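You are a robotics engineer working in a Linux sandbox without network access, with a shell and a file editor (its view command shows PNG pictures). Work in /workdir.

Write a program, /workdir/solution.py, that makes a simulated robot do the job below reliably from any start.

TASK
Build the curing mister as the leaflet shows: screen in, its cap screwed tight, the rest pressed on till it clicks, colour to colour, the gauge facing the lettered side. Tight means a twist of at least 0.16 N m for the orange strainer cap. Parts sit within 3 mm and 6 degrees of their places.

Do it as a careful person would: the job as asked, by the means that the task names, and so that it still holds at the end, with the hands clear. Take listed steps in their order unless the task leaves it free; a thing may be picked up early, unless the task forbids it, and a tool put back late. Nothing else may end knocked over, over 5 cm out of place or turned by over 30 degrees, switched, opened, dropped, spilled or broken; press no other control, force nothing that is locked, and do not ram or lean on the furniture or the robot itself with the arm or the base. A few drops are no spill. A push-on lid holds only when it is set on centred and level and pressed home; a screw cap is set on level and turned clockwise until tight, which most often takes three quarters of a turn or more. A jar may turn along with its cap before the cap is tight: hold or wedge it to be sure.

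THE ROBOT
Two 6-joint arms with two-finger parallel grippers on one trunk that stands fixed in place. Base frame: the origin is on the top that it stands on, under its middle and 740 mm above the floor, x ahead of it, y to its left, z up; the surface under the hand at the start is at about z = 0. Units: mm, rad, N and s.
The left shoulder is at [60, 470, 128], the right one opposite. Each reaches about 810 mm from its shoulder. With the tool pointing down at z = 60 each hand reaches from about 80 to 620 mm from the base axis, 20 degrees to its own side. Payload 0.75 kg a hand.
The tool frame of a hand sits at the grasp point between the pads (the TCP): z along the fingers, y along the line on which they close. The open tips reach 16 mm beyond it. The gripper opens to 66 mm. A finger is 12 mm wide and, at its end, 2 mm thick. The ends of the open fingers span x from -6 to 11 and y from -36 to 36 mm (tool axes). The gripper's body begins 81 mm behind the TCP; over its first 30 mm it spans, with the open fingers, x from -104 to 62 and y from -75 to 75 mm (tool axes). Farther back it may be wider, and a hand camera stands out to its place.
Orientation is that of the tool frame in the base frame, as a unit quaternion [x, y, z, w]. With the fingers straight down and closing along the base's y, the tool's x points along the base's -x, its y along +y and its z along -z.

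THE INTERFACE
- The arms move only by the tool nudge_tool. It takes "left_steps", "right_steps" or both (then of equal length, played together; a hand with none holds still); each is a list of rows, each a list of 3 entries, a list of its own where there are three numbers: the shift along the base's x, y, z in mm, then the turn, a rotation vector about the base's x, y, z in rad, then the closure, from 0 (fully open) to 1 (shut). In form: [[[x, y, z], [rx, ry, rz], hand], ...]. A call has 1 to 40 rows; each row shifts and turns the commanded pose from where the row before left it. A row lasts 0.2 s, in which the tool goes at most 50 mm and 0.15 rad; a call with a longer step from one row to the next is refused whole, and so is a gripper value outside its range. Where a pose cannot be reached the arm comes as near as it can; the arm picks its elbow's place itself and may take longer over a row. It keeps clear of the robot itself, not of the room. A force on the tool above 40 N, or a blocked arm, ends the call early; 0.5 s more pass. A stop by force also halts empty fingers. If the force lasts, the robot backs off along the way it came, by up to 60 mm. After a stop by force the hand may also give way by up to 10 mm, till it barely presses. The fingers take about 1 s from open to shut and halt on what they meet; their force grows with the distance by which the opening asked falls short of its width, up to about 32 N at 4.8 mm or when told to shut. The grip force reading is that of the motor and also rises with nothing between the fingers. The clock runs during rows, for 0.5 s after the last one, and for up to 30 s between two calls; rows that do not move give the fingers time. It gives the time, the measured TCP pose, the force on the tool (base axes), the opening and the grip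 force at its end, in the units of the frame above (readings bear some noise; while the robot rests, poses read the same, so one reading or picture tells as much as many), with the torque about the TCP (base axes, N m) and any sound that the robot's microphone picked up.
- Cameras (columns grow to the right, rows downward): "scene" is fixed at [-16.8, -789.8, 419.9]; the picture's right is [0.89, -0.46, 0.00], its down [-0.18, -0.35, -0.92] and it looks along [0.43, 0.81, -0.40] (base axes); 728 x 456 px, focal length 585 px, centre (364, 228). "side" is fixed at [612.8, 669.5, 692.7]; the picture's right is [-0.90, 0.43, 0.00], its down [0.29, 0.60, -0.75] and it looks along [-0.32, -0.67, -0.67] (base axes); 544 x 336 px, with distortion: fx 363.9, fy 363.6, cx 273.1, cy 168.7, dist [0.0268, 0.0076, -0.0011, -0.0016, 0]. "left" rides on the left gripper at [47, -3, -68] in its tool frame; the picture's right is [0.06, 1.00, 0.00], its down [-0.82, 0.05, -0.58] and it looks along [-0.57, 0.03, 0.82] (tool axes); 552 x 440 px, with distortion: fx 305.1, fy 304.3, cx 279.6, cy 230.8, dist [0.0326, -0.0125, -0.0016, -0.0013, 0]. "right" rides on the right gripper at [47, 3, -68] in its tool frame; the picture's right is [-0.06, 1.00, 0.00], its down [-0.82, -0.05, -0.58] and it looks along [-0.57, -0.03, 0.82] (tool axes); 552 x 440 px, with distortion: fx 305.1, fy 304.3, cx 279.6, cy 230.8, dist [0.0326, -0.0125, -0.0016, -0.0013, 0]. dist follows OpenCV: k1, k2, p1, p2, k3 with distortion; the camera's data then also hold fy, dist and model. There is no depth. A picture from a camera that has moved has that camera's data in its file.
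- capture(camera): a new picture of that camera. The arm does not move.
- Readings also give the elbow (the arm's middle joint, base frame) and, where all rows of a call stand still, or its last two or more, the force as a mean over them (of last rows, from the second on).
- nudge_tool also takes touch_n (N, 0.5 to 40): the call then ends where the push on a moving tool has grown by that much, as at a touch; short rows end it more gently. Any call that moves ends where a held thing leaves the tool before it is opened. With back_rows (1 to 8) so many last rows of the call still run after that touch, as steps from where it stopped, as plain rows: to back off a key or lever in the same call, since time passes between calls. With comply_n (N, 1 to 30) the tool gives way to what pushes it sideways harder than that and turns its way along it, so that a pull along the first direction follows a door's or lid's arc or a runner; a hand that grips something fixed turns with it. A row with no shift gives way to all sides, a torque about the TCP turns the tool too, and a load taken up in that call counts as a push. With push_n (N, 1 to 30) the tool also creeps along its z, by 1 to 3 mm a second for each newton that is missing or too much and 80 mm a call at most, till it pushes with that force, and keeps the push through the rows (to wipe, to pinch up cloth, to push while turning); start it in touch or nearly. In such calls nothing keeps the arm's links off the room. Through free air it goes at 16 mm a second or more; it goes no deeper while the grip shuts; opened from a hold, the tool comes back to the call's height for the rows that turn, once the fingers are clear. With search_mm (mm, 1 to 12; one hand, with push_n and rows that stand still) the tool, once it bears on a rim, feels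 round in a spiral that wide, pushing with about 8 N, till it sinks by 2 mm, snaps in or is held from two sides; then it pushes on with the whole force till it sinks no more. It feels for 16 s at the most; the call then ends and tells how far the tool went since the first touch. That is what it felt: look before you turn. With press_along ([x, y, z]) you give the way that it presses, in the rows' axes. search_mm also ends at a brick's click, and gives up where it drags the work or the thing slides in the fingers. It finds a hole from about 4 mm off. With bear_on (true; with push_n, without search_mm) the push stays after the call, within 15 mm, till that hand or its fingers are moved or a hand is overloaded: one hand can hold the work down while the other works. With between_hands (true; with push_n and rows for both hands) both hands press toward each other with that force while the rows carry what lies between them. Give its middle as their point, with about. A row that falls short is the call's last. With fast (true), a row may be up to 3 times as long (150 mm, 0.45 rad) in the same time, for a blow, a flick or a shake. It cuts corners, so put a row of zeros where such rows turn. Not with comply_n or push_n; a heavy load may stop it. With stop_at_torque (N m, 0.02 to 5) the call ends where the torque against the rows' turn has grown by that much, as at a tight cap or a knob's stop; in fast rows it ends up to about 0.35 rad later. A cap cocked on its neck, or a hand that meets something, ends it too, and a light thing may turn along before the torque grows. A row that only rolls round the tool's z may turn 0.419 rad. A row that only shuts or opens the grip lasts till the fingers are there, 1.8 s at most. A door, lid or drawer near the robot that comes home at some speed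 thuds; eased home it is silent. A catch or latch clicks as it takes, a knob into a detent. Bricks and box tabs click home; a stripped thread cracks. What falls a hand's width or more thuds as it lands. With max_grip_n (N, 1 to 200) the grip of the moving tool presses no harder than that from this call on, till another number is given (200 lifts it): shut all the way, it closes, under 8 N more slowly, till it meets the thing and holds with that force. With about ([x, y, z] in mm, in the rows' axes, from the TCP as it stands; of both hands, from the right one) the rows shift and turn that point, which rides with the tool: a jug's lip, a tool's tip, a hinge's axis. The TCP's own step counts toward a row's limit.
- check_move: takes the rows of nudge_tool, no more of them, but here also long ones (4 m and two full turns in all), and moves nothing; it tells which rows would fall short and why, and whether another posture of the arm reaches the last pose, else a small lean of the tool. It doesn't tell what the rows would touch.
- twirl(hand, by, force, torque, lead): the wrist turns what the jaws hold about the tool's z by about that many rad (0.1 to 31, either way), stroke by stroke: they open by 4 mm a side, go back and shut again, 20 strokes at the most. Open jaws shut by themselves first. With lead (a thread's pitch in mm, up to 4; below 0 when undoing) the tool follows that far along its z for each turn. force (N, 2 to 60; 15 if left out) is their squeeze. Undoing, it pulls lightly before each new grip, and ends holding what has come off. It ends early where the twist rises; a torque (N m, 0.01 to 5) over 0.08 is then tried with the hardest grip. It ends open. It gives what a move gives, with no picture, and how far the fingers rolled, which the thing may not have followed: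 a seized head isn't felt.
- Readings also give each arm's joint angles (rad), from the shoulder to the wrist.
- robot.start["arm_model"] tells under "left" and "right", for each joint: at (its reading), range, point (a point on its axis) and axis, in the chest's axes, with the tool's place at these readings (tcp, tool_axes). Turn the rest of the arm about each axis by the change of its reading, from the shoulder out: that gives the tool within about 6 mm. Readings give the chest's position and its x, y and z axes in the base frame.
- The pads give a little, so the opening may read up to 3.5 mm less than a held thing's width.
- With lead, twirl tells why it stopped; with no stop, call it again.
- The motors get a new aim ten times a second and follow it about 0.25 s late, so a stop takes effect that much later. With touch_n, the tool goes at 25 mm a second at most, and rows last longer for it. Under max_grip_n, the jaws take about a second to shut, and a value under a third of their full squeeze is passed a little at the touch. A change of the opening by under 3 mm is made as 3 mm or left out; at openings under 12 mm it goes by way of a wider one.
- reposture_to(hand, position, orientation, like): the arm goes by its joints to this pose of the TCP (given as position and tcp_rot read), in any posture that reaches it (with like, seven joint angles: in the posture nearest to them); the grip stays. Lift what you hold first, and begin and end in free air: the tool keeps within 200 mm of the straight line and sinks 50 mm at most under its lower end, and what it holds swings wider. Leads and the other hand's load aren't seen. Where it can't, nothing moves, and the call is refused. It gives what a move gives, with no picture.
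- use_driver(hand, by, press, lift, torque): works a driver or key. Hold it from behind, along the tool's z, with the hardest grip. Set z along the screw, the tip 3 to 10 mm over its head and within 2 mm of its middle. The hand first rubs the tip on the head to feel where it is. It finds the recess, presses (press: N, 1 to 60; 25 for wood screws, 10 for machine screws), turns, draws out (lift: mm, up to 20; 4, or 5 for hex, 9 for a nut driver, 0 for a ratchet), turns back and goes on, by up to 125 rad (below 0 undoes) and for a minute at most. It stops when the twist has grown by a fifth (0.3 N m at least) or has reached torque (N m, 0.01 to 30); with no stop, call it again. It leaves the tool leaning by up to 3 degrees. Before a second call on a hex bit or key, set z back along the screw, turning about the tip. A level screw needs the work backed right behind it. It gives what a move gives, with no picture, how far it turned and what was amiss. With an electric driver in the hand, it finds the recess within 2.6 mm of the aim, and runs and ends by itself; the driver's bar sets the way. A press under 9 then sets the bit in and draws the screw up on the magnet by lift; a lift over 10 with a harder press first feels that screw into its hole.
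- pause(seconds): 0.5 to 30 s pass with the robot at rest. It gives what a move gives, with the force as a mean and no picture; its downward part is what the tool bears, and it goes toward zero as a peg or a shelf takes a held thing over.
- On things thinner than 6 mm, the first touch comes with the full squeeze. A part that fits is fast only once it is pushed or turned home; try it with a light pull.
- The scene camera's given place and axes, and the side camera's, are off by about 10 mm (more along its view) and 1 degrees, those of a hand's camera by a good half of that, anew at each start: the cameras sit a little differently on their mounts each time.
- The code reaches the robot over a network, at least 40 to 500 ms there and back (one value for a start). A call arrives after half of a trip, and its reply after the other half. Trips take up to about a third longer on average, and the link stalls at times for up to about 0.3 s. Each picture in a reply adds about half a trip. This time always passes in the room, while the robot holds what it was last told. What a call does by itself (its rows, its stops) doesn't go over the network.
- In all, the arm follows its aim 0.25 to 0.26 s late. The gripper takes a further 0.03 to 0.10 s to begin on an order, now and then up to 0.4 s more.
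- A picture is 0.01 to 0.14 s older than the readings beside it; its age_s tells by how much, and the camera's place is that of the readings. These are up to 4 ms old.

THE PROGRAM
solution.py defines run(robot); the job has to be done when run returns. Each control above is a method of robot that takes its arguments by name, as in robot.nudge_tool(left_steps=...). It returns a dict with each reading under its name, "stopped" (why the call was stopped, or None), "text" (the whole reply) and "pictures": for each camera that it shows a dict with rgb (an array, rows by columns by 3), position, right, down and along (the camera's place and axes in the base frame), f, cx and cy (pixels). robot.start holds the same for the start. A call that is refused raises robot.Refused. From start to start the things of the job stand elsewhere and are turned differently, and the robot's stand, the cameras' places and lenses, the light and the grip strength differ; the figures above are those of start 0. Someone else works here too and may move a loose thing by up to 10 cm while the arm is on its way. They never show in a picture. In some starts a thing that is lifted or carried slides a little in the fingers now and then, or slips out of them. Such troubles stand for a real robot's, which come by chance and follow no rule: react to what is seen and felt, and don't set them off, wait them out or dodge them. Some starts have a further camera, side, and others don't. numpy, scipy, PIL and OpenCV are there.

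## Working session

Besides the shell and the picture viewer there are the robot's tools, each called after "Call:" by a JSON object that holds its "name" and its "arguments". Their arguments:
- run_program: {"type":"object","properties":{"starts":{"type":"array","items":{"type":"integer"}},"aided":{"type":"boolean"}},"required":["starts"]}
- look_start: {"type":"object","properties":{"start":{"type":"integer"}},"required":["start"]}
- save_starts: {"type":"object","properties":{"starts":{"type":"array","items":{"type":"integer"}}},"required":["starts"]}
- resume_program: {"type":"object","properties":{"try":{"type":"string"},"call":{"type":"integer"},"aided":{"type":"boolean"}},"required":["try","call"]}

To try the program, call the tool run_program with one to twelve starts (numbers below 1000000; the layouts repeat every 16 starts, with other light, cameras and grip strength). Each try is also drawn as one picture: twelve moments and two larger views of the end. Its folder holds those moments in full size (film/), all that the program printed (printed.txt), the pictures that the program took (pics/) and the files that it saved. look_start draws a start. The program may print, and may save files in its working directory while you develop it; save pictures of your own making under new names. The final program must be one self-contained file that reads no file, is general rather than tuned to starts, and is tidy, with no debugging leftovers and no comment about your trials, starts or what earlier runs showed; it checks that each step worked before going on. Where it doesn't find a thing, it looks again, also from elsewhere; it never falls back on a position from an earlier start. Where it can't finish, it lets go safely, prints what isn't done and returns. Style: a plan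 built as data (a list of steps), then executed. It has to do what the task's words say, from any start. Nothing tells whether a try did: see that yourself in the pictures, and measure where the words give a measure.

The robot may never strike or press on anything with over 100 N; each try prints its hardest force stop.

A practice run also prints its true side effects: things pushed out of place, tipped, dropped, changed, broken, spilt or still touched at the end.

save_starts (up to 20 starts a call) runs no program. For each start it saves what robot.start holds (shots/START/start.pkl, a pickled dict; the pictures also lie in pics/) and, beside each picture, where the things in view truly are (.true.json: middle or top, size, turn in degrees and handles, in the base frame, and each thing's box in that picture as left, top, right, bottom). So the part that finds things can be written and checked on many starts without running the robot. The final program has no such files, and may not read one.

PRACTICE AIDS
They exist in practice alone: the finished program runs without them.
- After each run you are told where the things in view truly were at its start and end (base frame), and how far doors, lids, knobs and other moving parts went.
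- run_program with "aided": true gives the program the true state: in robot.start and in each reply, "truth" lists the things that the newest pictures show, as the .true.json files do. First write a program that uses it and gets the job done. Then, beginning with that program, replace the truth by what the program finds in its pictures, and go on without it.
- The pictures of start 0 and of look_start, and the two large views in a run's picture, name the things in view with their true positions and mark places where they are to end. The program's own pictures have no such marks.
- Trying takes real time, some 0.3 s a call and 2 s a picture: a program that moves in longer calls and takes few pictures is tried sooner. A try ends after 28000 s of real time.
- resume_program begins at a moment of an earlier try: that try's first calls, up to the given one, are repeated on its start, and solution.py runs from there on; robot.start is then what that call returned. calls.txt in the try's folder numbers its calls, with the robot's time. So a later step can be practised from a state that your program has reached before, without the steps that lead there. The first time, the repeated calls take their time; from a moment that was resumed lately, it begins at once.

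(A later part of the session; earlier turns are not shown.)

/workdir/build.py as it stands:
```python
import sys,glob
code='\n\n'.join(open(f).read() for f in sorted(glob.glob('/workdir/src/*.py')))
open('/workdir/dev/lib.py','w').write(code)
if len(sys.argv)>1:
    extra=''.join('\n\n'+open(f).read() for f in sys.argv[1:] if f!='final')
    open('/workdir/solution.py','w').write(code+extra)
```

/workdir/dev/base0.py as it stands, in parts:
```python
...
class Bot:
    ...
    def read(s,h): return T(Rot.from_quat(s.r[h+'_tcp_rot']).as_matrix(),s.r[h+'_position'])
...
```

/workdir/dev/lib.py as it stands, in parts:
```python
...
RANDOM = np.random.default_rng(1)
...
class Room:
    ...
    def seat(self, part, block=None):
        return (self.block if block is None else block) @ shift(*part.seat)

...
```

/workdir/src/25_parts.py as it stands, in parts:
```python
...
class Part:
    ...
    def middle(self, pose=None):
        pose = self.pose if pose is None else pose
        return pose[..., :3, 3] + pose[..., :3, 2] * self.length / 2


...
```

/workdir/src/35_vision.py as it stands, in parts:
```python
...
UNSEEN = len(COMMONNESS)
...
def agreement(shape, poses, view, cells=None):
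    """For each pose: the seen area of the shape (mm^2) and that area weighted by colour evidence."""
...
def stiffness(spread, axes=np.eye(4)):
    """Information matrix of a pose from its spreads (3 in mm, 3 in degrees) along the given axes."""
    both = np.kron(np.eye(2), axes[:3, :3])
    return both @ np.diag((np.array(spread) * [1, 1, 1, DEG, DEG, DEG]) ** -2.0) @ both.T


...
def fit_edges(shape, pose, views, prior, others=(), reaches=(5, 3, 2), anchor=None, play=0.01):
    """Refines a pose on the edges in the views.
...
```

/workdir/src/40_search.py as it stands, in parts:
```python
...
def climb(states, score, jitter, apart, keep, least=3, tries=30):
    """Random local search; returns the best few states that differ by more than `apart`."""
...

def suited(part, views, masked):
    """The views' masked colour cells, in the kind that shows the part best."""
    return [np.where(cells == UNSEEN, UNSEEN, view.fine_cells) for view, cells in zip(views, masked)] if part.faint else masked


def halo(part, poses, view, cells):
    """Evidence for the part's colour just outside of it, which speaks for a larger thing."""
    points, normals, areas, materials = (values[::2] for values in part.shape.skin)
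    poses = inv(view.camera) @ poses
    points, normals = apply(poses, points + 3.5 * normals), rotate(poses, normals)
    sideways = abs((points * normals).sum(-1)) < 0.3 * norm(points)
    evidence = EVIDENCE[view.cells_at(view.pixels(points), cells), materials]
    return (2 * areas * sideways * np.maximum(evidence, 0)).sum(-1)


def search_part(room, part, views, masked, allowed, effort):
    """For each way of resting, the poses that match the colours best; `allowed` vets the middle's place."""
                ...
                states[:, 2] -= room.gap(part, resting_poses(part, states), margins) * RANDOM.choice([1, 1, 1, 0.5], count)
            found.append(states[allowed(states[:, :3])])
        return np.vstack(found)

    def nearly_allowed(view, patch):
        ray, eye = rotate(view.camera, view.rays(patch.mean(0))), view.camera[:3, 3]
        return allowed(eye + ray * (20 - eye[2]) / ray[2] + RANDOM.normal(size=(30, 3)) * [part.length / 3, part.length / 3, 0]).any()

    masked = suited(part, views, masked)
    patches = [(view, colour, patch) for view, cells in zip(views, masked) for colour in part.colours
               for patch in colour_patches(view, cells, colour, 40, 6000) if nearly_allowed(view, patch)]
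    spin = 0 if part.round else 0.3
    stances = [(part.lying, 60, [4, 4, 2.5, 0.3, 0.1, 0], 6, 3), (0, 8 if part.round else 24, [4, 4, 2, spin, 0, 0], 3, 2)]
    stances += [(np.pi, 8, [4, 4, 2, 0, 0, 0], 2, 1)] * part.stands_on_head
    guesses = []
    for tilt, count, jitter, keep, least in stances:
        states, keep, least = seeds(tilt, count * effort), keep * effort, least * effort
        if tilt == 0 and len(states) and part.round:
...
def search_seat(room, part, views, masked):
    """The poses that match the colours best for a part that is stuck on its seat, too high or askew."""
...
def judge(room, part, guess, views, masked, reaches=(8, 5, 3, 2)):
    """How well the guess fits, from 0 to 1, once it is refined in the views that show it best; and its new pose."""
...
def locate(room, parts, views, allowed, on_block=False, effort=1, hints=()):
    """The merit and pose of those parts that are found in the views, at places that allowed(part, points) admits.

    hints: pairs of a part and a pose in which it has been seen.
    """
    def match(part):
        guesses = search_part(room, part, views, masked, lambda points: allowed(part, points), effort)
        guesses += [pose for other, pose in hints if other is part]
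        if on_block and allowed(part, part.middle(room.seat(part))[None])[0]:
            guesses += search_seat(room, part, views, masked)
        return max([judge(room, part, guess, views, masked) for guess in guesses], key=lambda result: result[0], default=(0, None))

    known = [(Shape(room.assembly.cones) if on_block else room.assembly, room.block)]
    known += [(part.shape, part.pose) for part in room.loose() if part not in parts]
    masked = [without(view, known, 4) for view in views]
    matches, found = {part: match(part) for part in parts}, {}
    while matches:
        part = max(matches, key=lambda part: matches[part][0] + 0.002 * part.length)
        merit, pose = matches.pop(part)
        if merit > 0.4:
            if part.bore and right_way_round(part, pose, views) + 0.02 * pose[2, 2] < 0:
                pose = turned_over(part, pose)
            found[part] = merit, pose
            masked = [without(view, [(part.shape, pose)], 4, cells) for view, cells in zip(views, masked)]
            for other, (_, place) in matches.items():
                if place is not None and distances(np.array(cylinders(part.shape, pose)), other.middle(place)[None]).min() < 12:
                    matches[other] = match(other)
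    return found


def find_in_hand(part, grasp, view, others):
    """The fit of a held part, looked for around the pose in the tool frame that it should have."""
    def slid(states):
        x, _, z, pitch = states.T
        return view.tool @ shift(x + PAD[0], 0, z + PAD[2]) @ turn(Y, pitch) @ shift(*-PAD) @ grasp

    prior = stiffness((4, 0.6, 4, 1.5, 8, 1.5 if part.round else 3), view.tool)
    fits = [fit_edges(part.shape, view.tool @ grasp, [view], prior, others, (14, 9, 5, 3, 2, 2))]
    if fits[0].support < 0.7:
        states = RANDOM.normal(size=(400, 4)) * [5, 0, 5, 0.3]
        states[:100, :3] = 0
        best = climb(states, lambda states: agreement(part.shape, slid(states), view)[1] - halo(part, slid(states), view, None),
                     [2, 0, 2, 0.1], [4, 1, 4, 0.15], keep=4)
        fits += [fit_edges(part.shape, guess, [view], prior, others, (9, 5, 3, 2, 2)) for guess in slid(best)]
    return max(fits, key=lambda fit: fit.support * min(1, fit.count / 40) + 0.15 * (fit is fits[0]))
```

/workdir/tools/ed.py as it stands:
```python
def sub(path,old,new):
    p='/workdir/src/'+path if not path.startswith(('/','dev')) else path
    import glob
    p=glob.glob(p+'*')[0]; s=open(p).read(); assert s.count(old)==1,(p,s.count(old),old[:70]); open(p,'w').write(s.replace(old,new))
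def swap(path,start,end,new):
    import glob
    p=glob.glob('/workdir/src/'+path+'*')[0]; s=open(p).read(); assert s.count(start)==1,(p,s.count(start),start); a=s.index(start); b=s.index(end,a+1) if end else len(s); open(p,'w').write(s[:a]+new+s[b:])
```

```bash
cd /workdir && cat > /tmp/e1.py <<'EOF'
exec(open('/workdir/tools/ed.py').read())
swap('40','def suited(part, views, masked):','def halo(','')
sub('40','''    masked = suited(part, views, masked)
    patches =''','''    patches =''')
sub('40','''    masked = suited(part, views, masked)
    seen =''','''    seen =''')
swap('40','    def match(part):','    known = [(Shape','''    def candidates(part, cells):
        guesses = search_part(room, part, views, cells, lambda points: allowed(part, points), effort)
        guesses += [pose for other, pose in hints if other is part]
        if on_block and allowed(part, part.middle(room.seat(part))[None])[0]:
            guesses += search_seat(room, part, views, cells)
        return [judge(room, part, guess, views, cells) for guess in guesses]

    def match(part):
        results = candidates(part, masked)
        if part.faint:
            results += candidates(part, [np.where(cells == UNSEEN, UNSEEN, view.fine_cells) for view, cells in zip(views, masked)])
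        return max(results, key=lambda result: result[0], default=(0, None))

''')
swap('40','    prior = stiffness((4, 0.6, 4, 1.5, 8',None,'''    prior = stiffness((4, 0.6, 4, 1.5, 8, 1.5 if part.round else 3), view.tool)
    near = max((fit_edges(part.shape, view.tool @ grasp, [view], prior, others, reaches) for reaches in ((14, 9, 5, 3, 2, 2), (4, 3, 2, 2))),
               key=lambda fit: fit.support * min(1, fit.count / 40))
    fits = [near]
    if near.support < 0.7:
        states = RANDOM.normal(size=(400, 4)) * [5, 0, 5, 0.3]
        states[:100, :3] = 0
        best = climb(states, lambda states: agreement(part.shape, slid(states), view)[1] - halo(part, slid(states), view, None),
                     [2, 0, 2, 0.1], [4, 1, 4, 0.15], keep=4)
        fits += [fit_edges(part.shape, guess, [view], prior, others, (9, 5, 3, 2, 2)) for guess in slid(best)]
    return max(fits, key=lambda fit: fit.support * min(1, fit.count / 40) + 0.15 * (fit is near))
''')
EOF
python3 /tmp/e1.py && cat src/70_watching.py && cat dev/t_survey.py dev/t_inspect.py && ls dev
```

```text
# ---------------------------------------------------------------- getting about and looking

class Watcher:
    """Moves the arms through the room, one at a time, and keeps the room's model up to date."""

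    def __init__(self, robot):
        self.calibration = Calibration()
        self.room = Room(self.calibration)
        self.arms = [Arm(robot, hand, self.calibration) for hand in SIDES]
        self.planner = Planner(self.room, self.arms)
        self.active, self.block_in_doubt = None, False
        self.rejected, self.last_seen, self.surveys_for = [], {}, []

    @staticmethod
    def rest_joints(arm):
        return arm.joints_for(shift(270, -440 * arm.side, 290) @ turn(Y, np.pi))

    def park(self):
        if self.active:
            self.travel(self.active, self.rest_joints(self.active))
            self.active = None

    def use(self, arm):
        if arm is not self.active:
            self.park()
            self.active = arm

    def travel(self, arm, joints, width=None):
        """Goes to the joint readings by a clear way, after parking the other arm; the fingers may open on the way."""
        self.use(arm)
        arm.take_aim()
        if width is not None and width < arm.width:
            arm.set_width(width)
        path = self.planner.path(arm, joints, arm.width)
        if not arm.follow(path):
            arm.straight(shift(z=30) @ arm.tool)
            raise Setback("the arm was stopped on its way")
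        if width is not None and width > arm.width + 3:
            arm.set_width(width)

    def nearest_arm(self, point):
        return min(self.arms, key=lambda arm: norm(point - shoulder(arm.side)) - 60 * (arm is self.active))

    def look_at(self, arm, point, distance, elevation, earlier=(), but=None):
        self.use(arm)
        self.travel(arm, self.planner.viewpoint(arm, point, distance, elevation, earlier, but), None if arm.held else OPEN_WIDTH)
        return arm.look()

    def fold(self, arm):
        """Takes the arm up and to its rest; a stretched arm reads its own friction as a force that may stop it at first."""
        arm.follow([arm.joints - [0, 0.15, 0, 0, 0, 0]], free=False)
        if not any(arm.follow([self.rest_joints(arm)], free=False) for _ in range(6)):
            raise Setback("the arm does not get to its rest")

    def get_ready(self):
        """Parks the arms and finds out how the cameras sit on the hands."""
        for arm in self.arms:
            self.fold(arm)
        for arm in self.arms:
            arm.take_aim()
            for angle in np.array([0, 50, -50, 100]) * DEG:
                arm.follow([self.rest_joints(arm) + [0, 0, 0, 0, 0, angle]])
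                views, widths = [], []
                for width in (28, OPEN_WIDTH):
                    arm.set_width(width)
                    views.append(arm.look())
                    widths.append(arm.width)
                mount = fit_mount(views, widths, arm.given_mount)
                if mount is not None:
                    arm.mount = mount
                    break
            else:
                raise Setback("the fingers do not show in the pictures")

    def others_than_block(self, arm, view):
        held = [(arm.held.shape, view.tool @ arm.grasp)] if arm.held else []
        return held + [(part.shape, part.pose) for part in self.room.loose() if self.room.beyond_block(part.middle()) < 80]

    def take_in(self, arm, view, fit):
        """Calibrates on a fit of the block, if it is a good one; a very good one may overrule what was known."""
        good = fit.support > 0.5 and fit.count > 14 and self.calibration.observe(arm.hand, view.reading, view.tool, fit)
        if not good and fit.support > 0.65 and fit.count > 100 and abs(fit.pose[2, 3] - BLOCK_TOP) < 12:
            self.calibration.loosen_all()
            good = self.calibration.observe(arm.hand, view.reading, view.tool, fit)
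        arm.place_view(view)
        return good

    def block_in_place(self, arm, view, extra=()):
        fit = fit_edges(self.room.assembly, self.room.block, [view], stiffness((8, 8, 8, 3, 3, 3)),
                        self.others_than_block(arm, view) + list(extra), (12, 8, 5, 3, 2, 2))
        return self.take_in(arm, view, fit)

    def find_block(self, arm, count, anew=True):
        """Looks at the block from several sides. anew: it may be anywhere; else only this arm's calibration is in doubt."""
        room, views, good = self.room, [], 0
        middle = room.block[:3, 3] if room.block[2, 3] else np.array([380, 40, BLOCK_TOP])
        for attempt in range(count + 5):
            target = room.block[:3, 3] if good else middle + RANDOM.normal(size=3) * [20, 40, 0] * min(attempt, 3)
            views.append(self.look_at(arm, target, 230 if good else 330, 52 if good else 62, views))
            if good and self.block_in_place(arm, views[-1]):
                good += 1
            else:
                fit = search_block(room.assembly, views[-1], self.others_than_block(arm, views[-1]), room.block)
                if fit.support > 0.62 and fit.count > 150:
                    if anew or attempt > count:
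                        self.calibration.restart_block(fit.pose)
                        good = 0
                    good += self.take_in(arm, views[-1], fit)
            if good >= count:
                return views
        raise Setback("the block is not to be seen")

    def sweep(self, arm, places):
        return [self.look_at(arm, np.array([x, 40 - arm.side * y, 15.0]), 270, 62) for x, y in places]

    def note(self, found):
        for part, (_, pose) in found.items():
            part.pose, part.confirmed = pose, False

    def admits(self, part, points, centre=None, radius=np.inf):
        """Where a part may be: in the work area, near the centre, and not where a close look has ruled it out."""
        allowed = self.room.in_work_area(points) & (norm(points[:, :2] - (0 if centre is None else centre[:2])) < radius)
        for other, place in self.rejected:
            allowed &= (other is not part) | (norm(points - place) > 15)
        return allowed

    def survey(self):
        """Calibrates both arms on the block, then finds the board and all loose parts."""
        room, views = self.room, []
        for arm in self.arms:
            views += self.find_block(arm, 4 if room.board is None else 2, anew=not views)[:2]
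            views += self.sweep(arm, ((470, 210), (500, 400), (320, 430), (170, 330), (300, 260), (170, 130)))
        for view in views:
            self.arms[view.hand == "right"].place_view(view)
        if room.board is None:
            room.board = search_board(views, room.block, room.assembly).pose
        for on_block in (False, True):
            missing = [part for part in room.parts.values() if not (part.fitted or part.held) and (part.pose is None or not on_block)]
            hints = [(part, part.pose) for part in missing if part.pose is not None]
            for part in missing:
                part.pose = None
            self.note(locate(room, missing, views, self.admits, on_block, 4 if len(missing) < 4 else 2, hints))
        self.rejected = [(part, place) for part, place in self.rejected if part.pose is not None]

    def search_near(self, part, centre):
        """Looks for a part that has moved or fallen."""
        arm, views = self.nearest_arm(centre), []
        for _ in range(2):
            views.append(self.look_at(arm, centre * [1, 1, 0] + [0, 0, 15], 270, 65, views))
        for on_block in (False, True):
            if part.pose is None:
                self.note(locate(self.room, [part], views, lambda part, points: self.admits(part, points, centre, 220), on_block, 3))

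    def inspect(self, part):
        """Makes sure from close by what the part is and how it rests."""
        room, centre, views = self.room, part.middle(), []
        arm = self.nearest_arm(centre)
        for elevation in (55, 42, 70):
            if len(views) < 2:
                with suppress(Setback):
                    views.append(self.look_at(arm, centre, 125 + 0.6 * part.length, elevation, views, part))
        rivals = [other for other in room.parts.values() if not (other.fitted or other.confirmed or other is part)
                  and (other.pose is None or set(other.colours) & set(part.colours) and norm(other.middle() - centre) > 70)]
        hints, part.pose = [(part, part.pose)], None
        found = locate(room, [part] + rivals, views, lambda other, points: norm(points - centre) < (60 if other is part else 20),
                       room.beyond_block(centre) < 30, 3, hints) if views else {}
        found = {other: match for other, match in found.items() if match[0] > (0.45 if other is part else 0.6)}
        self.note(found)
        for other in found:
            other.confirmed = True
        if part not in found:
            self.rejected.append((part, centre))
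            self.last_seen[part] = centre

    def find(self, part):
        """Sees to it that the part's pose is known for sure."""
        surveys = self.surveys_for.count(part)
        for _ in range(8):
            if part.pose is not None and part.confirmed:
                return
            if part.pose is not None:
                self.inspect(part)
            elif part in self.last_seen:
                self.search_near(part, self.last_seen.pop(part))
            elif self.surveys_for.count(part) <= min(surveys, 3):
                self.surveys_for.append(part)
                self.survey()
        if part.pose is None or not part.confirmed:
            raise Setback("it is not to be found")
from t_screen import *
runs=sorted(r.split('/')[-1] for a in sys.argv[1:] for r in glob.glob('/workdir/runs/'+a+'*'))
for run in runs:
    R=records(run); ns=survey_sets(run)[0]; R,room,V=setup(run,ns,R); T={}
    for n in ns: T.update(R[n]['truth'])
    for p in room.parts.values(): p.pose=None
    t0=time.time(); F=locate(room,list(room.parts.values()),V,lambda p,x:room.in_work_area(x),False,2); out=[]
    for p in room.parts.values():
        if p not in F: out.append('MISSING '+p.name)
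        elif p.name in T and (norm(p.middle(F[p][1])-T[p.name]['centre'])>16 or F[p][0]<.6): out.append('%s %.2f %.0fmm'%(p.name,F[p][0],norm(p.middle(F[p][1])-T[p.name]['centre'])))
    print(run,'%.0fs'%(time.time()-t0),'screen %.2f'%F.get(room.parts['screen'],[0])[0],out,flush=True)
import sys,re; sys.path.insert(0,'/workdir/dev')
from t_path import *
import lib
def cases(prefixes):
    for run in sorted(r.split('/')[-1] for a in prefixes for r in glob.glob('/workdir/runs/'+a+'*')):
        L=open(f'/workdir/runs/{run}/log.txt').read().split('\n'); R=None
        for i,l in enumerate(L):
            m=re.search(r'\d\s+inspect (.*)',l)
            if not m: continue
            for k in L[i+1:i+6]:
                m2=re.search(r'locate> #(\d+)',k)
                if m2:
                    R=R or records(run); yield run,m.group(1).strip(),int(m2.group(1)),R; break
class W(Watcher):
    def __init__(s,room,views): s.room,s.views,s.rejected,s.last_seen=room,list(views),[],{}
    def nearest_arm(s,c): return None
    def look_at(s,*a,**k): return s.views.pop(0)
def one(run,name,n,R):
    room=room_of(R[n]); p=room.parts[name]
    if p.pose is None: return None
    t=R[n]['truth'].get(name) or R[n-1]['truth'].get(name); before=p.pose
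    near=t is not None and norm(p.middle()-t['centre'])<55
    merits={}
    old=lib.locate
    def loc(*a,**k): r=old(*a,**k); merits.update({q.name:m for q,(m,_) in r.items()}); return r
    lib.locate=loc
    w=W(room,[view_of(R[n-1]),view_of(R[n])]); t0=time.time(); w.inspect(p); lib.locate=old
    if p.pose is None: return dict(run=run,n=n,name=name,near=near,found=False,m=merits.get(name,0),t=time.time()-t0)
    return dict(run=run,n=n,name=name,near=near,found=True,m=merits[name],err=(p.middle()-t['centre']) if t else np.full(3,99.),tilt=(tilt_of(p.pose)/DEG,t['tilt'] if t else -1),t=time.time()-t0)
if __name__=='__main__':
    out=[r for c in cases(sys.argv[1:]) if (r:=one(*c))]
    for r in out:
        dt=r['found'] and min(abs(r['tilt'][0]-r['tilt'][1]),abs(180-r['tilt'][0]-r['tilt'][1]) if r['name']=='screen' else 99)
        if (r['near'] and not r['found']) or (r['found'] and (dt>7 or abs(r['err'][2])>5 or norm(r['err'])>14 or r['m']<.6)): print(r['run'],r['n'],r['name'],'near',r['near'],'m %.2f'%r['m'],r.get('err'),np.round(r.get('tilt',0)))
    print(len(out),'cases; mean merit %.3f; time %.2f'%(np.mean([r['m'] for r in out if r['found']]),np.mean([r['t'] for r in out])))
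base0.py
bore.pkl
cal1.py
cal2.py
cal3.py
cal4.py
cal5.py
calf.py
col0.py
col1.py
col2.py
colours.pkl
dbg.py
dims.py
dims2.py
exp1.py
exp2.py
exp3.py
exp4.py
exp5.py
exp6.py
exp7.py
exp8.py
exp9.py
fit6.pkl
fit6b.pkl
fv.py
geo0.py
gmm.py
grip.py
init6.pkl
lib.py
mounts.pkl
moves.py
off.py
rec.py
refine.py
seated.py
sid.py
sid2.py
sid3.py
sid4.py
sid5.py
spy.py
t_board.py
t_bore.py
t_bore2.py
t_bore3.py
t_capend.py
t_col.py
t_end.py
t_fine.py
t_grip.py
t_ins.py
t_inspect.py
t_j.py
t_lagrange.py
t_loc.py
t_loc2.py
t_mount.py
t_nr.py
t_one.py
t_ortho.py
t_path.py
t_path2.py
t_plan.py
t_plan2.py
t_sane.py
t_sb.py
t_screen.py
t_self.py
t_self2.py
t_self3.py
t_show.py
t_sshape.py
t_survey.py
t_way.py
t_well.py
t_where.py
t_yaw.py
x_check.py
x_ledge.py
x_ready.py
```

```bash
cd /workdir && cat dev/spy.py; cat src/45_calibration.py
```

```text
import sys,pickle,time,os,traceback,functools
np.set_printoptions(linewidth=220,suppress=True,precision=2)
NAMES={'strainer screen':'screen','orange strainer cap':'strainer cap','pressure gauge':'gauge','blue hose tail':'hose tail','black drain cap':'drain cap'}
def tname(n): return NAMES.get(n,n.replace(' tap',''))
class G: depth=0; spy=None; b=None; f=open('log.txt','w',buffering=1); rec=open('rec.pkl','wb'); npic=0
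def log(*a): print('%4d %5.0f %4.0f'%(G.spy.n,G.spy.last['time'],time.process_time()),' '*G.depth,*a,file=G.f)
def D6(d): return np.r_[d[:3],d[3:]/DEG]
class Spy:
    def __init__(s,robot): s.r=robot; s.start=robot.start; s.Refused=robot.Refused; s.last=robot.start; s.truth={}; s.n=0; s.note(robot.start); G.spy=s
    def note(s,r):
        for t in r.get('truth') or []: s.truth[tname(t['name'])]=t
    def __getattr__(s,n):
        def f(**k):
            try: r=getattr(s.r,n)(**k)
            except s.Refused as e: log('REFUSED',n,e); raise
            s.n+=1; s.note(r)
            if n=='capture': s.pic=r['pictures'][k['camera']]; s.fresh=[tname(t['name']) for t in r.get('truth') or []]
            else:
                s.last=r
                if 'out of reach' in r['text']: log('!! short',[l for l in r['text'].split('\n') if 'out of reach' in l])
                if r['stopped'] or r.get('heard'): log('!! stopped',r['stopped'],'heard',r.get('heard'))
            return r
        return f
def wrap_(owner,name,after=None,before=None,indent=True):
    old=owner[name] if isinstance(owner,dict) else getattr(owner,name)
    @functools.wraps(old)
    def new(*a,**k):
        if before: log(name,before(*a,**k))
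        G.depth+=indent
        try: r=old(*a,**k)
        except Setback as e:
            if not getattr(e,'told',0): e.told=1; log('SETBACK in',name,e)
            raise
        except Exception as e:
            if not getattr(e,'told',0): e.told=1; log('VALUEERROR',traceback.format_exc())
            raise
        finally: G.depth-=indent
        if after:
            m=after(r,*a,**k)
            if m is not None: log(name+'>',m)
        return r
    if isinstance(owner,dict): owner[name]=new
    else: setattr(owner,name,new)
def terr(p,pose):
    t=G.spy.truth.get(p.name)
    if t is None or pose is None: return ''
    return 'err %s tilt %.0f/%.0f'%((p.middle(pose)-t['centre']).round(1),tilt_of(pose)/DEG,t['tilt'])
def lean_of(g): return round(np.arctan2(-g[2,0],-g[2,2])/DEG) if abs(g[1,1])>.5 else round(np.arctan2(norm(g[:2,2]),-g[2,2])/DEG*np.sign(-g[2,0]))
def true_seat(p):
    t=G.spy.truth.get(p.name); b=G.spy.truth.get('mister block')
    if t is None or b is None: return ''
    B=shift(*b['centre'][:2],BLOCK_TOP)@turn(Z,b['yaw']*DEG)
    return 'TRUE off %s tilt %s yaw %.0f blk %s %s'%((t['centre']-p.middle(B@shift(*p.seat))).round(),t['tilt'],wrap((t['yaw']-b['yaw'])*DEG)/DEG,b['centre'][:2],b['yaw'])
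def status(a):
    r=a.reply; return 'F %s T %s w %.1f'%(r[a.hand+'_contact_force'],r[a.hand+'_torque'],a.width)
def on_look(v,a):
    G.npic+=1; v.n=G.npic; b=G.b; R=b.room
    pickle.dump(dict(n=G.npic,call=G.spy.n,hand=a.hand,pic={k:x for k,x in G.spy.pic.items() if k!='rgb'},camera=v.camera,tool=v.tool,reading=v.reading,mount=a.mount,width=a.width,held=a.held and a.held.name,grasp=a.grasp,block=R.block,board=R.board,
      fitted=[p.name for p in R.parts.values() if p.fitted],poses={p.name:p.pose for p in R.loose()},truth={n:G.spy.truth[n] for n in G.spy.fresh},state=R.calibration.state.copy(),guess=R.calibration.block_guess),G.rec); G.rec.flush()
def instrument():
    B=Builder; g=globals()
    wrap_(Arm,'look',on_look,indent=False)
    for n in ('press_on','drop_in','screw_on','inspect','search_near'): wrap_(B,n,before=lambda s,p,*a:p.name,after=(lambda r,s,p,*a:'DONE '+p.name) if n in('press_on','drop_in','screw_on') else None)
    for n in ('get_ready','recover','put_aside','lower_onto','find_block'): wrap_(B,n,before=lambda *a,**k:'')
    wrap_(B,'survey',before=lambda s:'',after=lambda r,s:'board %s missing %s'%(s.room.board[:2,3],[p.name for p in s.room.parts.values() if p.pose is None and not p.fitted]))
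    wrap_(g,'fit_mount',after=lambda r,v,w,m:None if r is not None else 'FAILED')
    wrap_(g,'locate',after=lambda r,room,parts,views,*a:'#%d '%views[-1].n+'; '.join('%s %.2f %s'%(p.name,m,terr(p,P)) for p,(m,P) in r.items()))
    wrap_(B,'take_in',after=lambda r,s,a,v,f:'#%d %s sup %.2f n %d moved %s'%(v.n,r,f.support,f.count,D6(between(s.room.block,f.pose))[[0,1,2,5]].round(1)))
    wrap_(Planner,'route',after=lambda l,s,p,*a:'NO ROUTE' if l is None else '%s lean %d r %.0f cost %.1f spot %s'%(l.arm.hand,lean_of(l.grip),l.radius,l.cost,None if l.spot is None else (l.spot[:3,3].round(),l.spot[:3,2].round(1))))
    wrap_(B,'pick',before=lambda s,p,l:p.name)
    wrap_(B,'set_down',before=lambda s,a,sp,**k:sp[:3,3])
    wrap_(B,'let_go',before=lambda s,a,p,r:status(a))
    wrap_(B,'make_room',before=lambda s,p:p.name); wrap_(B,'press_on_ledge',before=lambda s,a,p,h:'%s %.1f'%(p.name,h)); wrap_(Planner,'in_the_way',after=lambda r,s,p:[o.name for o in r]); wrap_(g,'right_way_round',after=lambda r,p,P,v:'#%d %.2f'%(v[-1].n,r) if p.bore else None); wrap_(Calibration,'loosen_all',before=lambda s:''); wrap_(B,'finish',before=lambda s:'')
    old=g['judge']
    def judge(room,part,guess,views,masked,reaches=(8,5,3,2)):
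        m,P=old(room,part,guess,views,masked,reaches)
        if len(reaches)>4: log('judge #%d %.2f moved %s %s'%(views[0].n,m,D6(between(guess,P)).round(1),terr(part,P)))
        return m,P
    g['judge']=judge
    wrap_(g,'find_in_hand',after=lambda f,p,gr,v,o:'#%d sup %.2f n %d change %s y %.1f w %.1f %s'%(v.n,f.support,f.count,D6(between(gr,inv(v.tool)@f.pose)).round(1),(inv(v.tool)@f.pose)[1,3],G.b.active.width,terr(p,f.pose)))
    wrap_(Arm,'settle',after=lambda r,a,t,p,*x,**k:'%s %s'%(r,(apply(a.tool,apply(inv(t),p))-p).round(1)))
    wrap_(Arm,'wiggle_to',after=lambda r,a,*x:'over %s entry %.1f %s'%(G.b.over_seat(a).round(1),a.held.entry,status(a)))
    old_f=Arm.follow
    def follow(a,path,free=True,**k):
        q0,a0,w0,ls=a.joints,a.aim.copy(),a.lag.ways.copy(),a.lag.state.copy()
        r=old_f(a,path,free,**k)
        pickle.dump(dict(move=a.hand,call=G.spy.n,q0=q0,a0=a0,w0=w0,lag=ls,goal=np.array(path[-1]),steps=len(path),aim=a.aim,q=a.joints,ways=a.lag.ways,free=free,ok=r,by=sys._getframe(1).f_code.co_name,F=a.reply[a.hand+'_contact_force']),G.rec)
        if getattr(G,'pressing',0): log('push over',G.b.over_seat(a).round(1) if a.held else (a.tool[:3,3]-G.t0[:3,3]).round(1),'tilt',D6(between(G.t0,a.tool))[3:].round(1),status(a))
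        return r
    Arm.follow=follow
    def bp(s,a): G.pressing=1; G.t0=a.tool; return 'lean %.0f q2 %.2f'%(180-tilt_of(a.tool)/DEG,a.joints[2])
    def ap(r,s,a): G.pressing=0; return r
    wrap_(B,'press_home',before=bp,after=ap)
    wrap_(B,'slides_in',after=lambda r,s,a:'%s %s'%(r,s.over_seat(a))); wrap_(B,'still_on',after=lambda r,s,p,*a:r or None)
    wrap_(B,'sits_right',after=lambda r,s,a,p,*x:'%s %s %s'%(r,terr(p,s.room.seat(p)),true_seat(p)))
    wrap_(B,'fit_on_seat',after=lambda r,s,a,p,v,*x:'#%d %s'%(v.n,None if r is None else D6(r).round(1)))
    wrap_(B,'turn_cap',after=lambda r,s,a,p,*x:'%s w %.1f'%((r*100).round(),a.width))
    wrap_(B,'grip_cap',after=lambda r,s,a,p,*x:'h %.1f w %.1f %s'%(r,a.width,true_seat(p)))
    wrap_(Planner,'stroke',after=lambda r,s,p:'%s %d deg lean %d'%(r[0].hand,5*len(r[1]),lean_of(r[1][0])))
    init=B.__init__
    def ini(s,r): G.b=s; init(s,r)
    B.__init__=ini
real_run=run
def run(robot):
    spy=Spy(robot); instrument(); log(os.getcwd())
    if 'choose' in globals(): choose(spy)
    try: real_run(spy)
    except Exception: log(traceback.format_exc()); raise
    log('END')
def layout(spy):
    t=spy.truth['mister block']['centre']
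    L=[(371,174),(356,97),(371,68),(323,78),(376,28),(375,56),(323,22),(342,100),(335,80),(401,55),(432,14),(324,3),(437,69),(360,7),(350,85),(324,-35)]
    return int(norm(np.array(L)-t[:2]).argmin())
def only(*words):
    PLAN[:]=[st for st in ([s for s in stage if any(w in s.part for w in words)] for stage in PLAN) if st]
# ---------------------------------------------------------------- hand-eye calibration

class Calibration:
    """A Kalman filter over each arm's joint offsets and tool offset, and the block's pose."""

    ARM = {"left": 0, "right": 12}
    BLOCK_AT = 24
    ARM_SPREAD = np.r_[[1.5 * DEG] * 6, [1.5] * 3, [0.3 * DEG] * 3]

    def __init__(self):
        self.state = np.zeros(30)
        self.covariance = np.diag(np.r_[self.ARM_SPREAD, self.ARM_SPREAD, np.ones(6)] ** 2)
        self.block_guess = np.eye(4)

    def _correction(self, hand, state):
        values = state[self.ARM[hand]:][:12]
        return values[:6], moved(np.eye(4), values[6:])

    def true_tool(self, hand, reading, state=None):
        """Where the fingers are when the tool's pose reads as given."""
        offsets, tool_offset = self._correction(hand, self.state if state is None else state)
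        joints = inverse(SIDES[hand], reading)
        return forward(SIDES[hand], joints + offsets) @ inv(forward(SIDES[hand], joints)) @ reading @ tool_offset

    def tool_at(self, hand, joints):
        offsets, tool_offset = self._correction(hand, self.state)
        return forward(SIDES[hand], joints + offsets) @ tool_offset

    def joints_for(self, hand, tool):
        """The joint readings at which the fingers are at the given pose."""
        offsets, tool_offset = self._correction(hand, self.state)
        return inverse(SIDES[hand], tool @ inv(tool_offset)) - offsets

    @property
    def block(self):
        return moved(self.block_guess, self.state[self.BLOCK_AT:])

    def restart_block(self, pose):
        self.block_guess = shift(pose[0, 3], pose[1, 3], BLOCK_TOP) @ turn(Z, heading(pose[:, 0]))
        self.state[self.BLOCK_AT:] = self.covariance[self.BLOCK_AT:] = self.covariance[:, self.BLOCK_AT:] = 0
        self.covariance[self.BLOCK_AT:, self.BLOCK_AT:] = np.diag([30, 30, 0.3, 0.05 * DEG, 0.05 * DEG, 10 * DEG]) ** 2

    def loosen_block(self):
        """Allows for the block having been nudged."""
        self.covariance[self.BLOCK_AT:, self.BLOCK_AT:] += np.diag([1, 1, 0, 0, 0, 0.4 * DEG]) ** 2

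    def loosen_all(self):
        self.covariance += np.diag(np.r_[self.ARM_SPREAD / 4, self.ARM_SPREAD / 4, 3, 3, 0, 0, 0, DEG]) ** 2

    def observe(self, hand, reading, tool, fit):
        """Takes in a fit of the block made with the tool taken to be at `tool`; False if it is implausible."""
        in_tool = inv(tool) @ fit.pose

        def miss(state):
            return between(moved(self.block_guess, state[self.BLOCK_AT:]), self.true_tool(hand, reading, state) @ in_tool)

        lever = np.eye(6)
        lever[:3, 3:] = np.cross(np.eye(3), fit.pose[:3, 3] - tool[:3, 3]).T
        noise = (1.5 * np.linalg.inv(fit.information + 1e-6 * np.eye(6))
                 + lever @ np.linalg.inv(stiffness((0.4, 0.4, 0.4, 0.15, 0.15, 0.15))) @ lever.T)
        state = self.state
        for _ in range(3):
            now = miss(state)
            slopes = np.array([miss(state + step) - now for step in 1e-5 * np.eye(30)]).T / 1e-5
            surprise = slopes @ (state - self.state) - now
            weight = np.linalg.inv(slopes @ self.covariance @ slopes.T + noise)
            gain = self.covariance @ slopes.T @ weight
            state = self.state + gain @ surprise
        if surprise @ weight @ surprise > 60:
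            return False
        self.state, self.covariance = state, self.covariance - gain @ slopes @ self.covariance
        return True
```

```bash
cd /workdir && ls runs | tail -14; grep -n "turn_cap\|grip_cap\|SETBACK\|stroke\|screw_on" runs/027_67/log.txt | cut -c1-200 | head -70; grep -n "turn_cap\|grip_cap\|SETBACK\|stroke\|screw_on" runs/027_70/log.txt | cut -c1-200 | head -40
```

```text
025_start57
026_start57
027_start67
027_start68
027_start70
027_start71
027_start72
027_start73
027_start74
027_start75
027_start76
027_start77
027_start78
027_start79grep: runs/027_67/log.txt: No such file or directory
grep: runs/027_70/log.txt: No such file or directory
```

```bash
cd /workdir && python3 build.py && cd dev && (time python3 t_survey.py 027) 2>&1 | tail -20
```

```text
027_start67 28s screen 0.95 []
027_start68 30s screen 0.69 []
027_start70 34s screen 0.92 []
027_start71 29s screen 0.85 ['yellow riser 0.59 9mm']
027_start72 31s screen 0.90 []
027_start73 35s screen 0.92 []
027_start74 35s screen 0.95 []
027_start75 27s screen 0.75 ['yellow nozzle 0.52 3mm']
027_start76 29s screen 0.85 []
027_start77 37s screen 0.81 []
027_start78 33s screen 0.82 []
027_start79 26s screen 0.84 []

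real	6m16.670s
user	5m52.727s
sys	0m24.697s
```

```bash
cd /workdir && grep -n "turn_cap\|grip_cap\|SETBACK\|stroke\|screw_on" runs/027_start67/log.txt | cut -c1-200 | head -70; grep -n "turn_cap\|grip_cap\|SETBACK\|stroke\|screw_on" runs/027_start70/log.txt | cut -c1-200 | head -40
```

```text
43: 109   184   27  screw_on strainer cap
66: 138   240   29   stroke> left 185 deg lean 12
70: 145   252   29   grip_cap> h 4.9 w 41.1 TRUE off [-1. -0.  6.] tilt 0 yaw -77 blk [323.0, 79.0] -172.0
71: 157   270   30   turn_cap> [17.  9. 11.  6.  3.  7.  6.  9. 14. 15. 13. 14.  0.] w 40.8
76: 169   291   30   grip_cap> h 4.3 w 40.8 TRUE off [-1. -0.  5.] tilt 0 yaw 104 blk [323.0, 79.0] -172.0
77: 181   309   30   turn_cap> [12. 13. 13. 12.  8.  4.  8. 11. 15. 14. 13. 23.  0.] w 40.3
82: 192   329   30   grip_cap> h 4.3 w 40.3 TRUE off [-0.  1.  4.] tilt 0 yaw -70 blk [322.0, 79.0] -172.0
83: 204   347   30   turn_cap> [10. 12.  9.  7.  3.  5.  6. 12. 15. 15. 18. 19.  0.] w 40.3
88: 215   366   31   grip_cap> h 3.2 w 40.3 TRUE off [-1. -1.  3.] tilt 0 yaw 110 blk [322.0, 80.0] -171.0
89: 227   384   31   turn_cap> [10. 10.  8.  4.  6.  2.  7. 12. 15. 15. 19. 23.  0.] w 40.3
94: 239   405   31   grip_cap> h 2.4 w 40.3 TRUE off [-1. -1.  2.] tilt 0 yaw -70 blk [322.0, 80.0] -171.0
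95: 251   423   31   turn_cap> [11. 12.  9. 11.  3.  4.  8. 13. 13. 19. 17. 19.  0.] w 40.3
100: 262   443   32   grip_cap> h 1.3 w 40.3 TRUE off [-1. -0.  1.] tilt 0 yaw 110 blk [322.0, 80.0] -171.0
101: 274   460   32   turn_cap> [ 9. 12. 10. 12.  7.  6.  4.  8. 11. 14. 20. 38.  0.] w 40.3
106: 285   480   32   grip_cap> h 0.2 w 40.6 TRUE off [-1. -0.  0.] tilt 0 yaw -68 blk [322.0, 80.0] -171.0
107: 290   490   32   turn_cap> [27. 14. 30. nan nan nan nan nan nan nan nan nan nan] w 38.2
111: 298   500   32    SETBACK in grip_cap it is not seen on the well
116: 307   512   33  screw_on strainer cap
121: 311   517   34   stroke> left 185 deg lean 0
125: 318   529   34   grip_cap> h 0.4 w 40.3 TRUE off [-0.  0.  0.] tilt 0 yaw -77 blk [314.0, 87.0] -170.0
126: 323   538   34   turn_cap> [39. 19. 12. nan nan nan nan nan nan nan nan nan nan] w 36.7
130: 330   548   34    SETBACK in grip_cap it is not seen on the well
135: 339   560   35  screw_on strainer cap
140: 343   567   36   stroke> left 185 deg lean 0
144: 350   578   36   grip_cap> h 0.4 w 40.6 TRUE off [-1.  1.  0.] tilt 0 yaw -78 blk [317.0, 82.0] -172.0
145: 355   588   36   turn_cap> [36. 19. 18. nan nan nan nan nan nan nan nan nan nan] w 36.7
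149: 362   598   36    SETBACK in grip_cap it is not seen on the well
154: 371   611   37  screw_on strainer cap
159: 375   616   38   stroke> left 185 deg lean 12
163: 381   628   38   grip_cap> h -0.4 w 41.1 TRUE off [-1. -0.  0.] tilt 0 yaw -78 blk [319.0, 78.0] -174.0
164: 393   648   38   turn_cap> [37. 18. 35. 20. 28. 12. 32. 24. 41. 27. nan nan nan] w 40.0
169: 404   668   38   grip_cap> h -0.4 w 41.1 TRUE off [-1. -0.  0.] tilt 0 yaw -78 blk [319.0, 78.0] -174.0
170: 406   672   38   turn_cap> [nan nan nan nan nan nan nan nan nan nan nan nan nan] w 40.0
175: 417   689   39  screw_on> DONE strainer cap
44: 111   196   32  screw_on strainer cap
66: 146   260   33   stroke> left 145 deg lean 12
70: 154   272   34   grip_cap> h 4.5 w 41.0 TRUE off [-2. -0.  6.] tilt 0 yaw -140 blk [322.0, 24.0] -162.0
71: 163   285   34   turn_cap> [14.  8.  8.  4.  9. 12. 13. 14. 21.  0.] w 40.2
76: 173   302   34   grip_cap> h 4.1 w 41.4 TRUE off [-1.  1.  5.] tilt 0 yaw 91 blk [321.0, 25.0] -162.0
77: 182   316   34   turn_cap> [12. 10.  6.  5.  8. 11. 17. 15. 18.  0.] w 41.4
82: 194   334   34   grip_cap> h 4.3 w 40.6 TRUE off [-0. -1.  5.] tilt 0 yaw -43 blk [321.0, 25.0] -161.0
83: 203   348   35   turn_cap> [10.  9.  5.  3.  9. 11. 14.  2. 18.  0.] w 40.3
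88: 215   367   35   grip_cap> h 3.7 w 41.4 TRUE off [-1. -0.  4.] tilt 0 yaw -179 blk [321.0, 27.0] -161.0
89: 224   381   35   turn_cap> [10. 10.  7.  5.  4. 12.  0. 16. 16.  0.] w 41.4
94: 236   400   35   grip_cap> h 2.7 w 40.2 TRUE off [-0.  1.  3.] tilt 0 yaw 46 blk [320.0, 27.0] -161.0
95: 245   413   35   turn_cap> [10. 13. 11.  6.  7.  3.  7. 16. 11.  0.] w 40.2
100: 256   431   36   grip_cap> h 2.0 w 41.4 TRUE off [-1. -1.  2.] tilt 0 yaw -90 blk [320.0, 28.0] -160.0
101: 265   444   36   turn_cap> [11. 11.  4.  3.  8.  6. 12. 11. 17.  0.] w 41.4
106: 275   460   36   grip_cap> h 1.5 w 40.2 TRUE off [-1. -0.  2.] tilt 0 yaw 136 blk [320.0, 28.0] -160.0
107: 284   474   36   turn_cap> [13.  9.  8.  5.  8.  8.  8. 12. 10.  0.] w 40.2
112: 297   494   37   grip_cap> h 0.7 w 41.4 TRUE off [-1. -0.  1.] tilt 0 yaw 1 blk [320.0, 29.0] -160.0
113: 306   507   37   turn_cap> [12. 10.  8.  6.  5. 10. 10. 19. 29.  0.] w 41.1
118: 317   524   37   grip_cap> h 0.5 w 41.1 TRUE off [-1.  1.  0.] tilt 0 yaw -127 blk [319.0, 30.0] -160.0
119: 321   531   37   turn_cap> [30. 22. nan nan nan nan nan nan nan nan] w 41.0
124: 333   548   37   grip_cap> h -1.0 w 40.8 TRUE off [-1. -1.  0.] tilt 0 yaw -141 blk [319.0, 30.0] -159.0
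125: 334   549   37   turn_cap> [nan nan nan nan nan nan nan nan nan nan] w 41.1
130: 345   565   38  screw_on> DONE strainer cap
```

```bash
cd /workdir && cat src/50_arm.py; sed -n '/def stroke/,/^    def [a-z_]*(.*NOPE/p' src/60_planning.py
```

```text
# ---------------------------------------------------------------- one arm

OPEN_WIDTH = 66.0
JOINT_STIFFNESS = np.array([125.0, 220, 400, 30, 37, 20])
FRICTION_PUSH = 13.0  # Up to this, a push that is read may be only the joints' friction.


class Lag:
    """A Kalman filter per joint for how far it trails its aim: an offset, and friction against its way."""

    def __init__(self, side):
        self.side, self.ways = side, np.zeros(6)
        self.state = np.tile([0.0, 1.0], (6, 1))
        self.covariance = np.tile(np.diag([0.3 * DEG, 0.15]) ** 2, (6, 1, 1))

    def usual(self, joints):
        """The usual sag and friction of the joints; the shoulder's grow with the reach."""
        reach = norm(links(self.side, joints)[1][:2, 3] - shoulder(self.side)[:2])
        return (np.array([0, 0.6 - 0.004 * reach, 0, 0, -0.2, 0]) * DEG,
                np.array([0.15, 0.25 + 0.0019 * reach, 0.3, 0.1, 0.15, 0.1]) * DEG)

    def expected(self, joints, ways):
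        sag, friction = self.usual(joints)
        return sag + self.state[:, 0] + self.state[:, 1] * friction * ways

    def learn(self, aim, joints, travel, slid):
        """Takes in where the joints that slid came to rest, unless they are so far off that they must have met something."""
        self.covariance[:, 0, 0] += (0.05 * DEG) ** 2 + (0.006 * norm(travel)) ** 2
        self.covariance[:, 1, 1] += (0.1 * norm(travel)) ** 2 * (self.covariance[:, 1, 1] < 0.02)
        surprise = aim - joints - self.expected(joints, self.ways)
        if abs(surprise).max() < 2.5 * DEG:
            terms = np.c_[np.ones(6), self.usual(joints)[1] * self.ways] * (slid | (surprise * self.ways > 0))[:, None]
            spread = np.einsum("jab,jb->ja", self.covariance, terms)
            gain = spread / ((spread * terms).sum(1, keepdims=True) + (0.15 * DEG) ** 2)
            self.state = np.clip(self.state + gain * surprise.clip(-DEG, DEG)[:, None], [-1.6 * DEG, 0.3], [1.6 * DEG, 2.5])
            self.covariance -= gain[:, :, None] * spread[:, None]


class Arm:
    """Moves one arm by its joints, making up for their friction, and takes its camera's pictures."""

    def __init__(self, robot, hand, calibration):
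        self.robot, self.hand, self.side, self.calibration = robot, hand, SIDES[hand], calibration
        self.reply, self.heard, self.lag = robot.start, "", Lag(self.side)
        self.aim, self.closure = self.joints, 1 - self.width / OPEN_WIDTH
        self.mount = self.given_mount = inv(self.reading) @ View(robot.start["pictures"][hand]).reported
        self.held = self.grasp = self.radius = None
        self.failed_postures = []

    @property
    def reading(self):
        return frame(Rotation.from_quat(self.reply[self.hand + "_tcp_rot"]).as_matrix(), self.reply[self.hand + "_position"])

    @property
    def joints(self):
        return inverse(self.side, self.reading)

    @property
    def tool(self):
        return self.calibration.true_tool(self.hand, self.reading)

    @property
    def width(self):
        return self.reply[self.hand + "_width"]

    @property
    def push(self):
        return self.reply[self.hand + "_contact_force"][2]

    @property
    def clicked(self):
        return "snap" in self.heard or "click" in self.heard

    def joints_for(self, tool):
        return self.calibration.joints_for(self.hand, tool)

    def tool_at(self, joints):
        return self.calibration.tool_at(self.hand, joints)

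    def take_note(self, reply):
        """Keeps the reply to a motion; False if the motion was cut short, which leaves the aim where the arm is."""
        self.reply, self.heard = reply, self.heard + str(reply.get("heard") or "")
        if reply["stopped"] or "out of reach" in reply["text"]:
            self.aim, self.lag.ways = self.joints + self.lag.expected(self.joints, 0), np.zeros(6)
            return False
        return True

    def take_aim(self):
        """Commands the aim outright, since the steps sent so far need not add up to it."""
        pose = forward(self.side, self.aim)
        with suppress(self.robot.Refused):
            self.take_note(self.robot.reposture_to(hand=self.hand, position=pose[:3, 3].tolist(), like=np.insert(self.aim, 2, 0).tolist(),
                                                   orientation=Rotation.from_matrix(pose[:3, :3]).as_quat().tolist()))

    def send(self, aims, **options):
        """Plays joint aims as rows, split where they are too long; False if the motion was cut short."""
        rows, pose = [], forward(self.side, self.aim)
        for aim in aims:
            rates = np.c_[jacobian(self.side, self.aim) @ (aim - self.aim), jacobian(self.side, aim) @ (aim - self.aim)]
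            count = int(max(norm(rates[:3].T).max() / 42, norm(rates[3:].T).max() / 0.125, abs(aim - self.aim).max() / 0.14)) + 1
            for target in forward(self.side, np.linspace(self.aim, aim, count + 1)[1:]):
                step, pose = between(pose, target), target
                pieces = int(max(norm(step[:3]) / 49, norm(step[3:]) / 0.148)) + 1
                rows += [[(step[:3] / pieces).tolist(), (step[3:] / pieces).tolist(), float(np.clip(self.closure, 0, 1))]] * pieces
            self.aim = aim
        return all(self.take_note(self.robot.nudge_tool(**{self.hand + "_steps": rows[first:first + 40]}, **options))
                   for first in range(0, len(rows), 40))

    def follow(self, path, free=True, **options):
        """Goes through the joint readings given, leading each joint by its lag; free: nothing will be touched."""
        start, ways, aims = self.joints, self.lag.ways, []
        turned_at, idle = start, (abs(np.array(path) - start) < 0.03 * DEG).all(0)
        for here, there in zip([start, *path], path):
            before, ways = ways, np.where(abs(there - here) > 0.03 * DEG, np.sign(there - here), ways)
            turned_at = np.where(ways != before, here, turned_at)
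            if (ways != before)[:3].any() and abs(there - here).max() > 0.01:
                aims.append(here + self.lag.expected(here, ways))
            aims.append(there + self.lag.expected(there, ways))
        if not self.send(np.where(idle, self.aim, aims + aims[-1:]), **options):
            return False
        self.lag.ways = ways
        if free and self.push < FRICTION_PUSH:
            self.lag.learn(self.aim, self.joints, self.joints - start, (self.joints - turned_at) * ways > 0.15 * DEG)
        return True

    def relax(self):
        """Takes the aim back to where the arm is, so that it no longer presses."""
        self.lag.ways = np.zeros(6)
        for _ in range(2):
            self.send([self.joints + self.lag.expected(self.joints, 0)] * 2)

    def straight(self, target, step=8.0, **options):
        start = self.tool
        way = between(start, target)
        count = int(max(norm(way[:3]) / step, norm(way[3:]) / 0.08)) + 1
        return self.follow([self.joints_for(moved(start, way * share)) for share in np.arange(1, count + 1) / count], **options)

    def jacobian_at(self, point):
        """Motion of a point that rides with the tool, and the tool's turn, per turn of each joint."""
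        rates = jacobian(self.side, self.joints)
        rates[:3] += np.cross(rates[3:].T, point - self.tool[:3, 3]).T
        return rates

    def fine_step(self, target, point):
        """Joint steps for a small, exact move of a point of the tool; the wrist stands in for big joints that would stick."""
        wanted = self.joints_for(target) - self.joints
        used = (wanted * self.lag.ways > 0.12 * DEG) | (abs(wanted) > np.array([0.3, 0.35, 0.4, -1, -1, -1]) * DEG)
        rates = self.jacobian_at(point) / np.array([0.15, 0.15, 1.0, DEG, DEG, DEG])[:, None]
        step = np.zeros(6)
        step[used] = np.linalg.lstsq(rates[:, used], rates @ wanted, rcond=None)[0]
        return step

    def settle(self, target, point, sideways, upward, tries=6, free=True):
        """Steers until the point, given where it is to be, is there within the tolerances (mm)."""
        in_tool = apply(inv(target), point)
        for _ in range(tries):
            miss = point - apply(self.tool, in_tool)
            if norm(miss[:2]) < sideways and abs(miss[2]) < upward and norm(between(self.tool, target)[3:]) < 1.5 * DEG:
                return True
            went = self.follow([self.joints + self.fine_step(target, point - miss)], free or miss[2] > 0)
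            if not went or self.push > 1.5 * FRICTION_PUSH:
                break
        return False

    def wiggle_to(self, target, point, radius, force):
        """Goes to a pose close by and bears down there, while the wrist leads a point of the tool round in circles."""
        angles = np.linspace(0, 8 * np.pi, 25)[1:, None]
        shares = angles / angles[-1]
        circles = np.c_[np.cos(angles), np.sin(angles)] * radius * np.minimum(shares / 0.6, (1 - shares) / 0.1).clip(0, 1)
        path = (self.joints + self.fine_step(target, point) * (3 * shares).clip(0, 1)
                + self.wind_up(point, force) * (3 * shares - 0.7).clip(0, 1))
        path[:, 3:5] += circles @ np.linalg.pinv(self.jacobian_at(point)[:2, 3:5], 0.2).T
        return self.follow(list(path), free=False)

    def wind_up(self, point, force):
        """How far beyond their places the joints must aim for a point of the tool to press down with a force."""
        return -force * self.jacobian_at(point)[2] / 1000 / JOINT_STIFFNESS

    def twist(self, point):
        """The torque on the tool about the upright axis through a point, in N m and anticlockwise."""
        lever = (self.tool[:3, 3] - point) / 1000
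        return (self.reply[self.hand + "_torque"] + np.cross(lever, self.reply[self.hand + "_contact_force"]))[2]

    def set_width(self, width, **options):
        self.closure = 1 - width / OPEN_WIDTH
        self.send([self.aim], **options)

    def look(self):
        reply = self.robot.capture(camera=self.hand)
        view, self.heard = View(reply["pictures"][self.hand]), self.heard + str(reply.get("heard") or "")
        view.hand, view.reading = self.hand, view.reported @ inv(self.given_mount)
        view.blockers = finger_scene(inv(self.mount), self.width)
        self.place_view(view)
        return view

    def place_view(self, view):
        view.tool = self.calibration.true_tool(self.hand, view.reading)
        view.camera = view.tool @ self.mount
    def stroke(self, part):
        """The arm and the tool poses, in the seat's frame, for the best clockwise stroke about the seat's axis."""
        grips, spins = Grips(part), turn(Z, -np.arange(72) * 5 * DEG)
        costs = self.cost_table(part, grips, (self.room.seat(part) @ spins)[None], 8.0)[0]
        best = 0, None, None
        for index, row in enumerate(np.tile(costs, 2)):
            ease = np.exp(-(grips.leans[index % len(grips)] / (30 * DEG)) ** 2)
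            for first in range(72):
                run = np.cumprod(row[first:first + 37] < 3.5).sum()
                value = ease * (1 / (1 + row[first:first + run])).sum()
                if run > 4 and value > best[0]:
                    best = value, self.arms[index // len(grips)], np.roll(spins, -first, 0)[:run] @ grips.tools[index % len(grips)]
        if not best[0]:
            raise Setback("no room to turn it")
        return best[1:]
```

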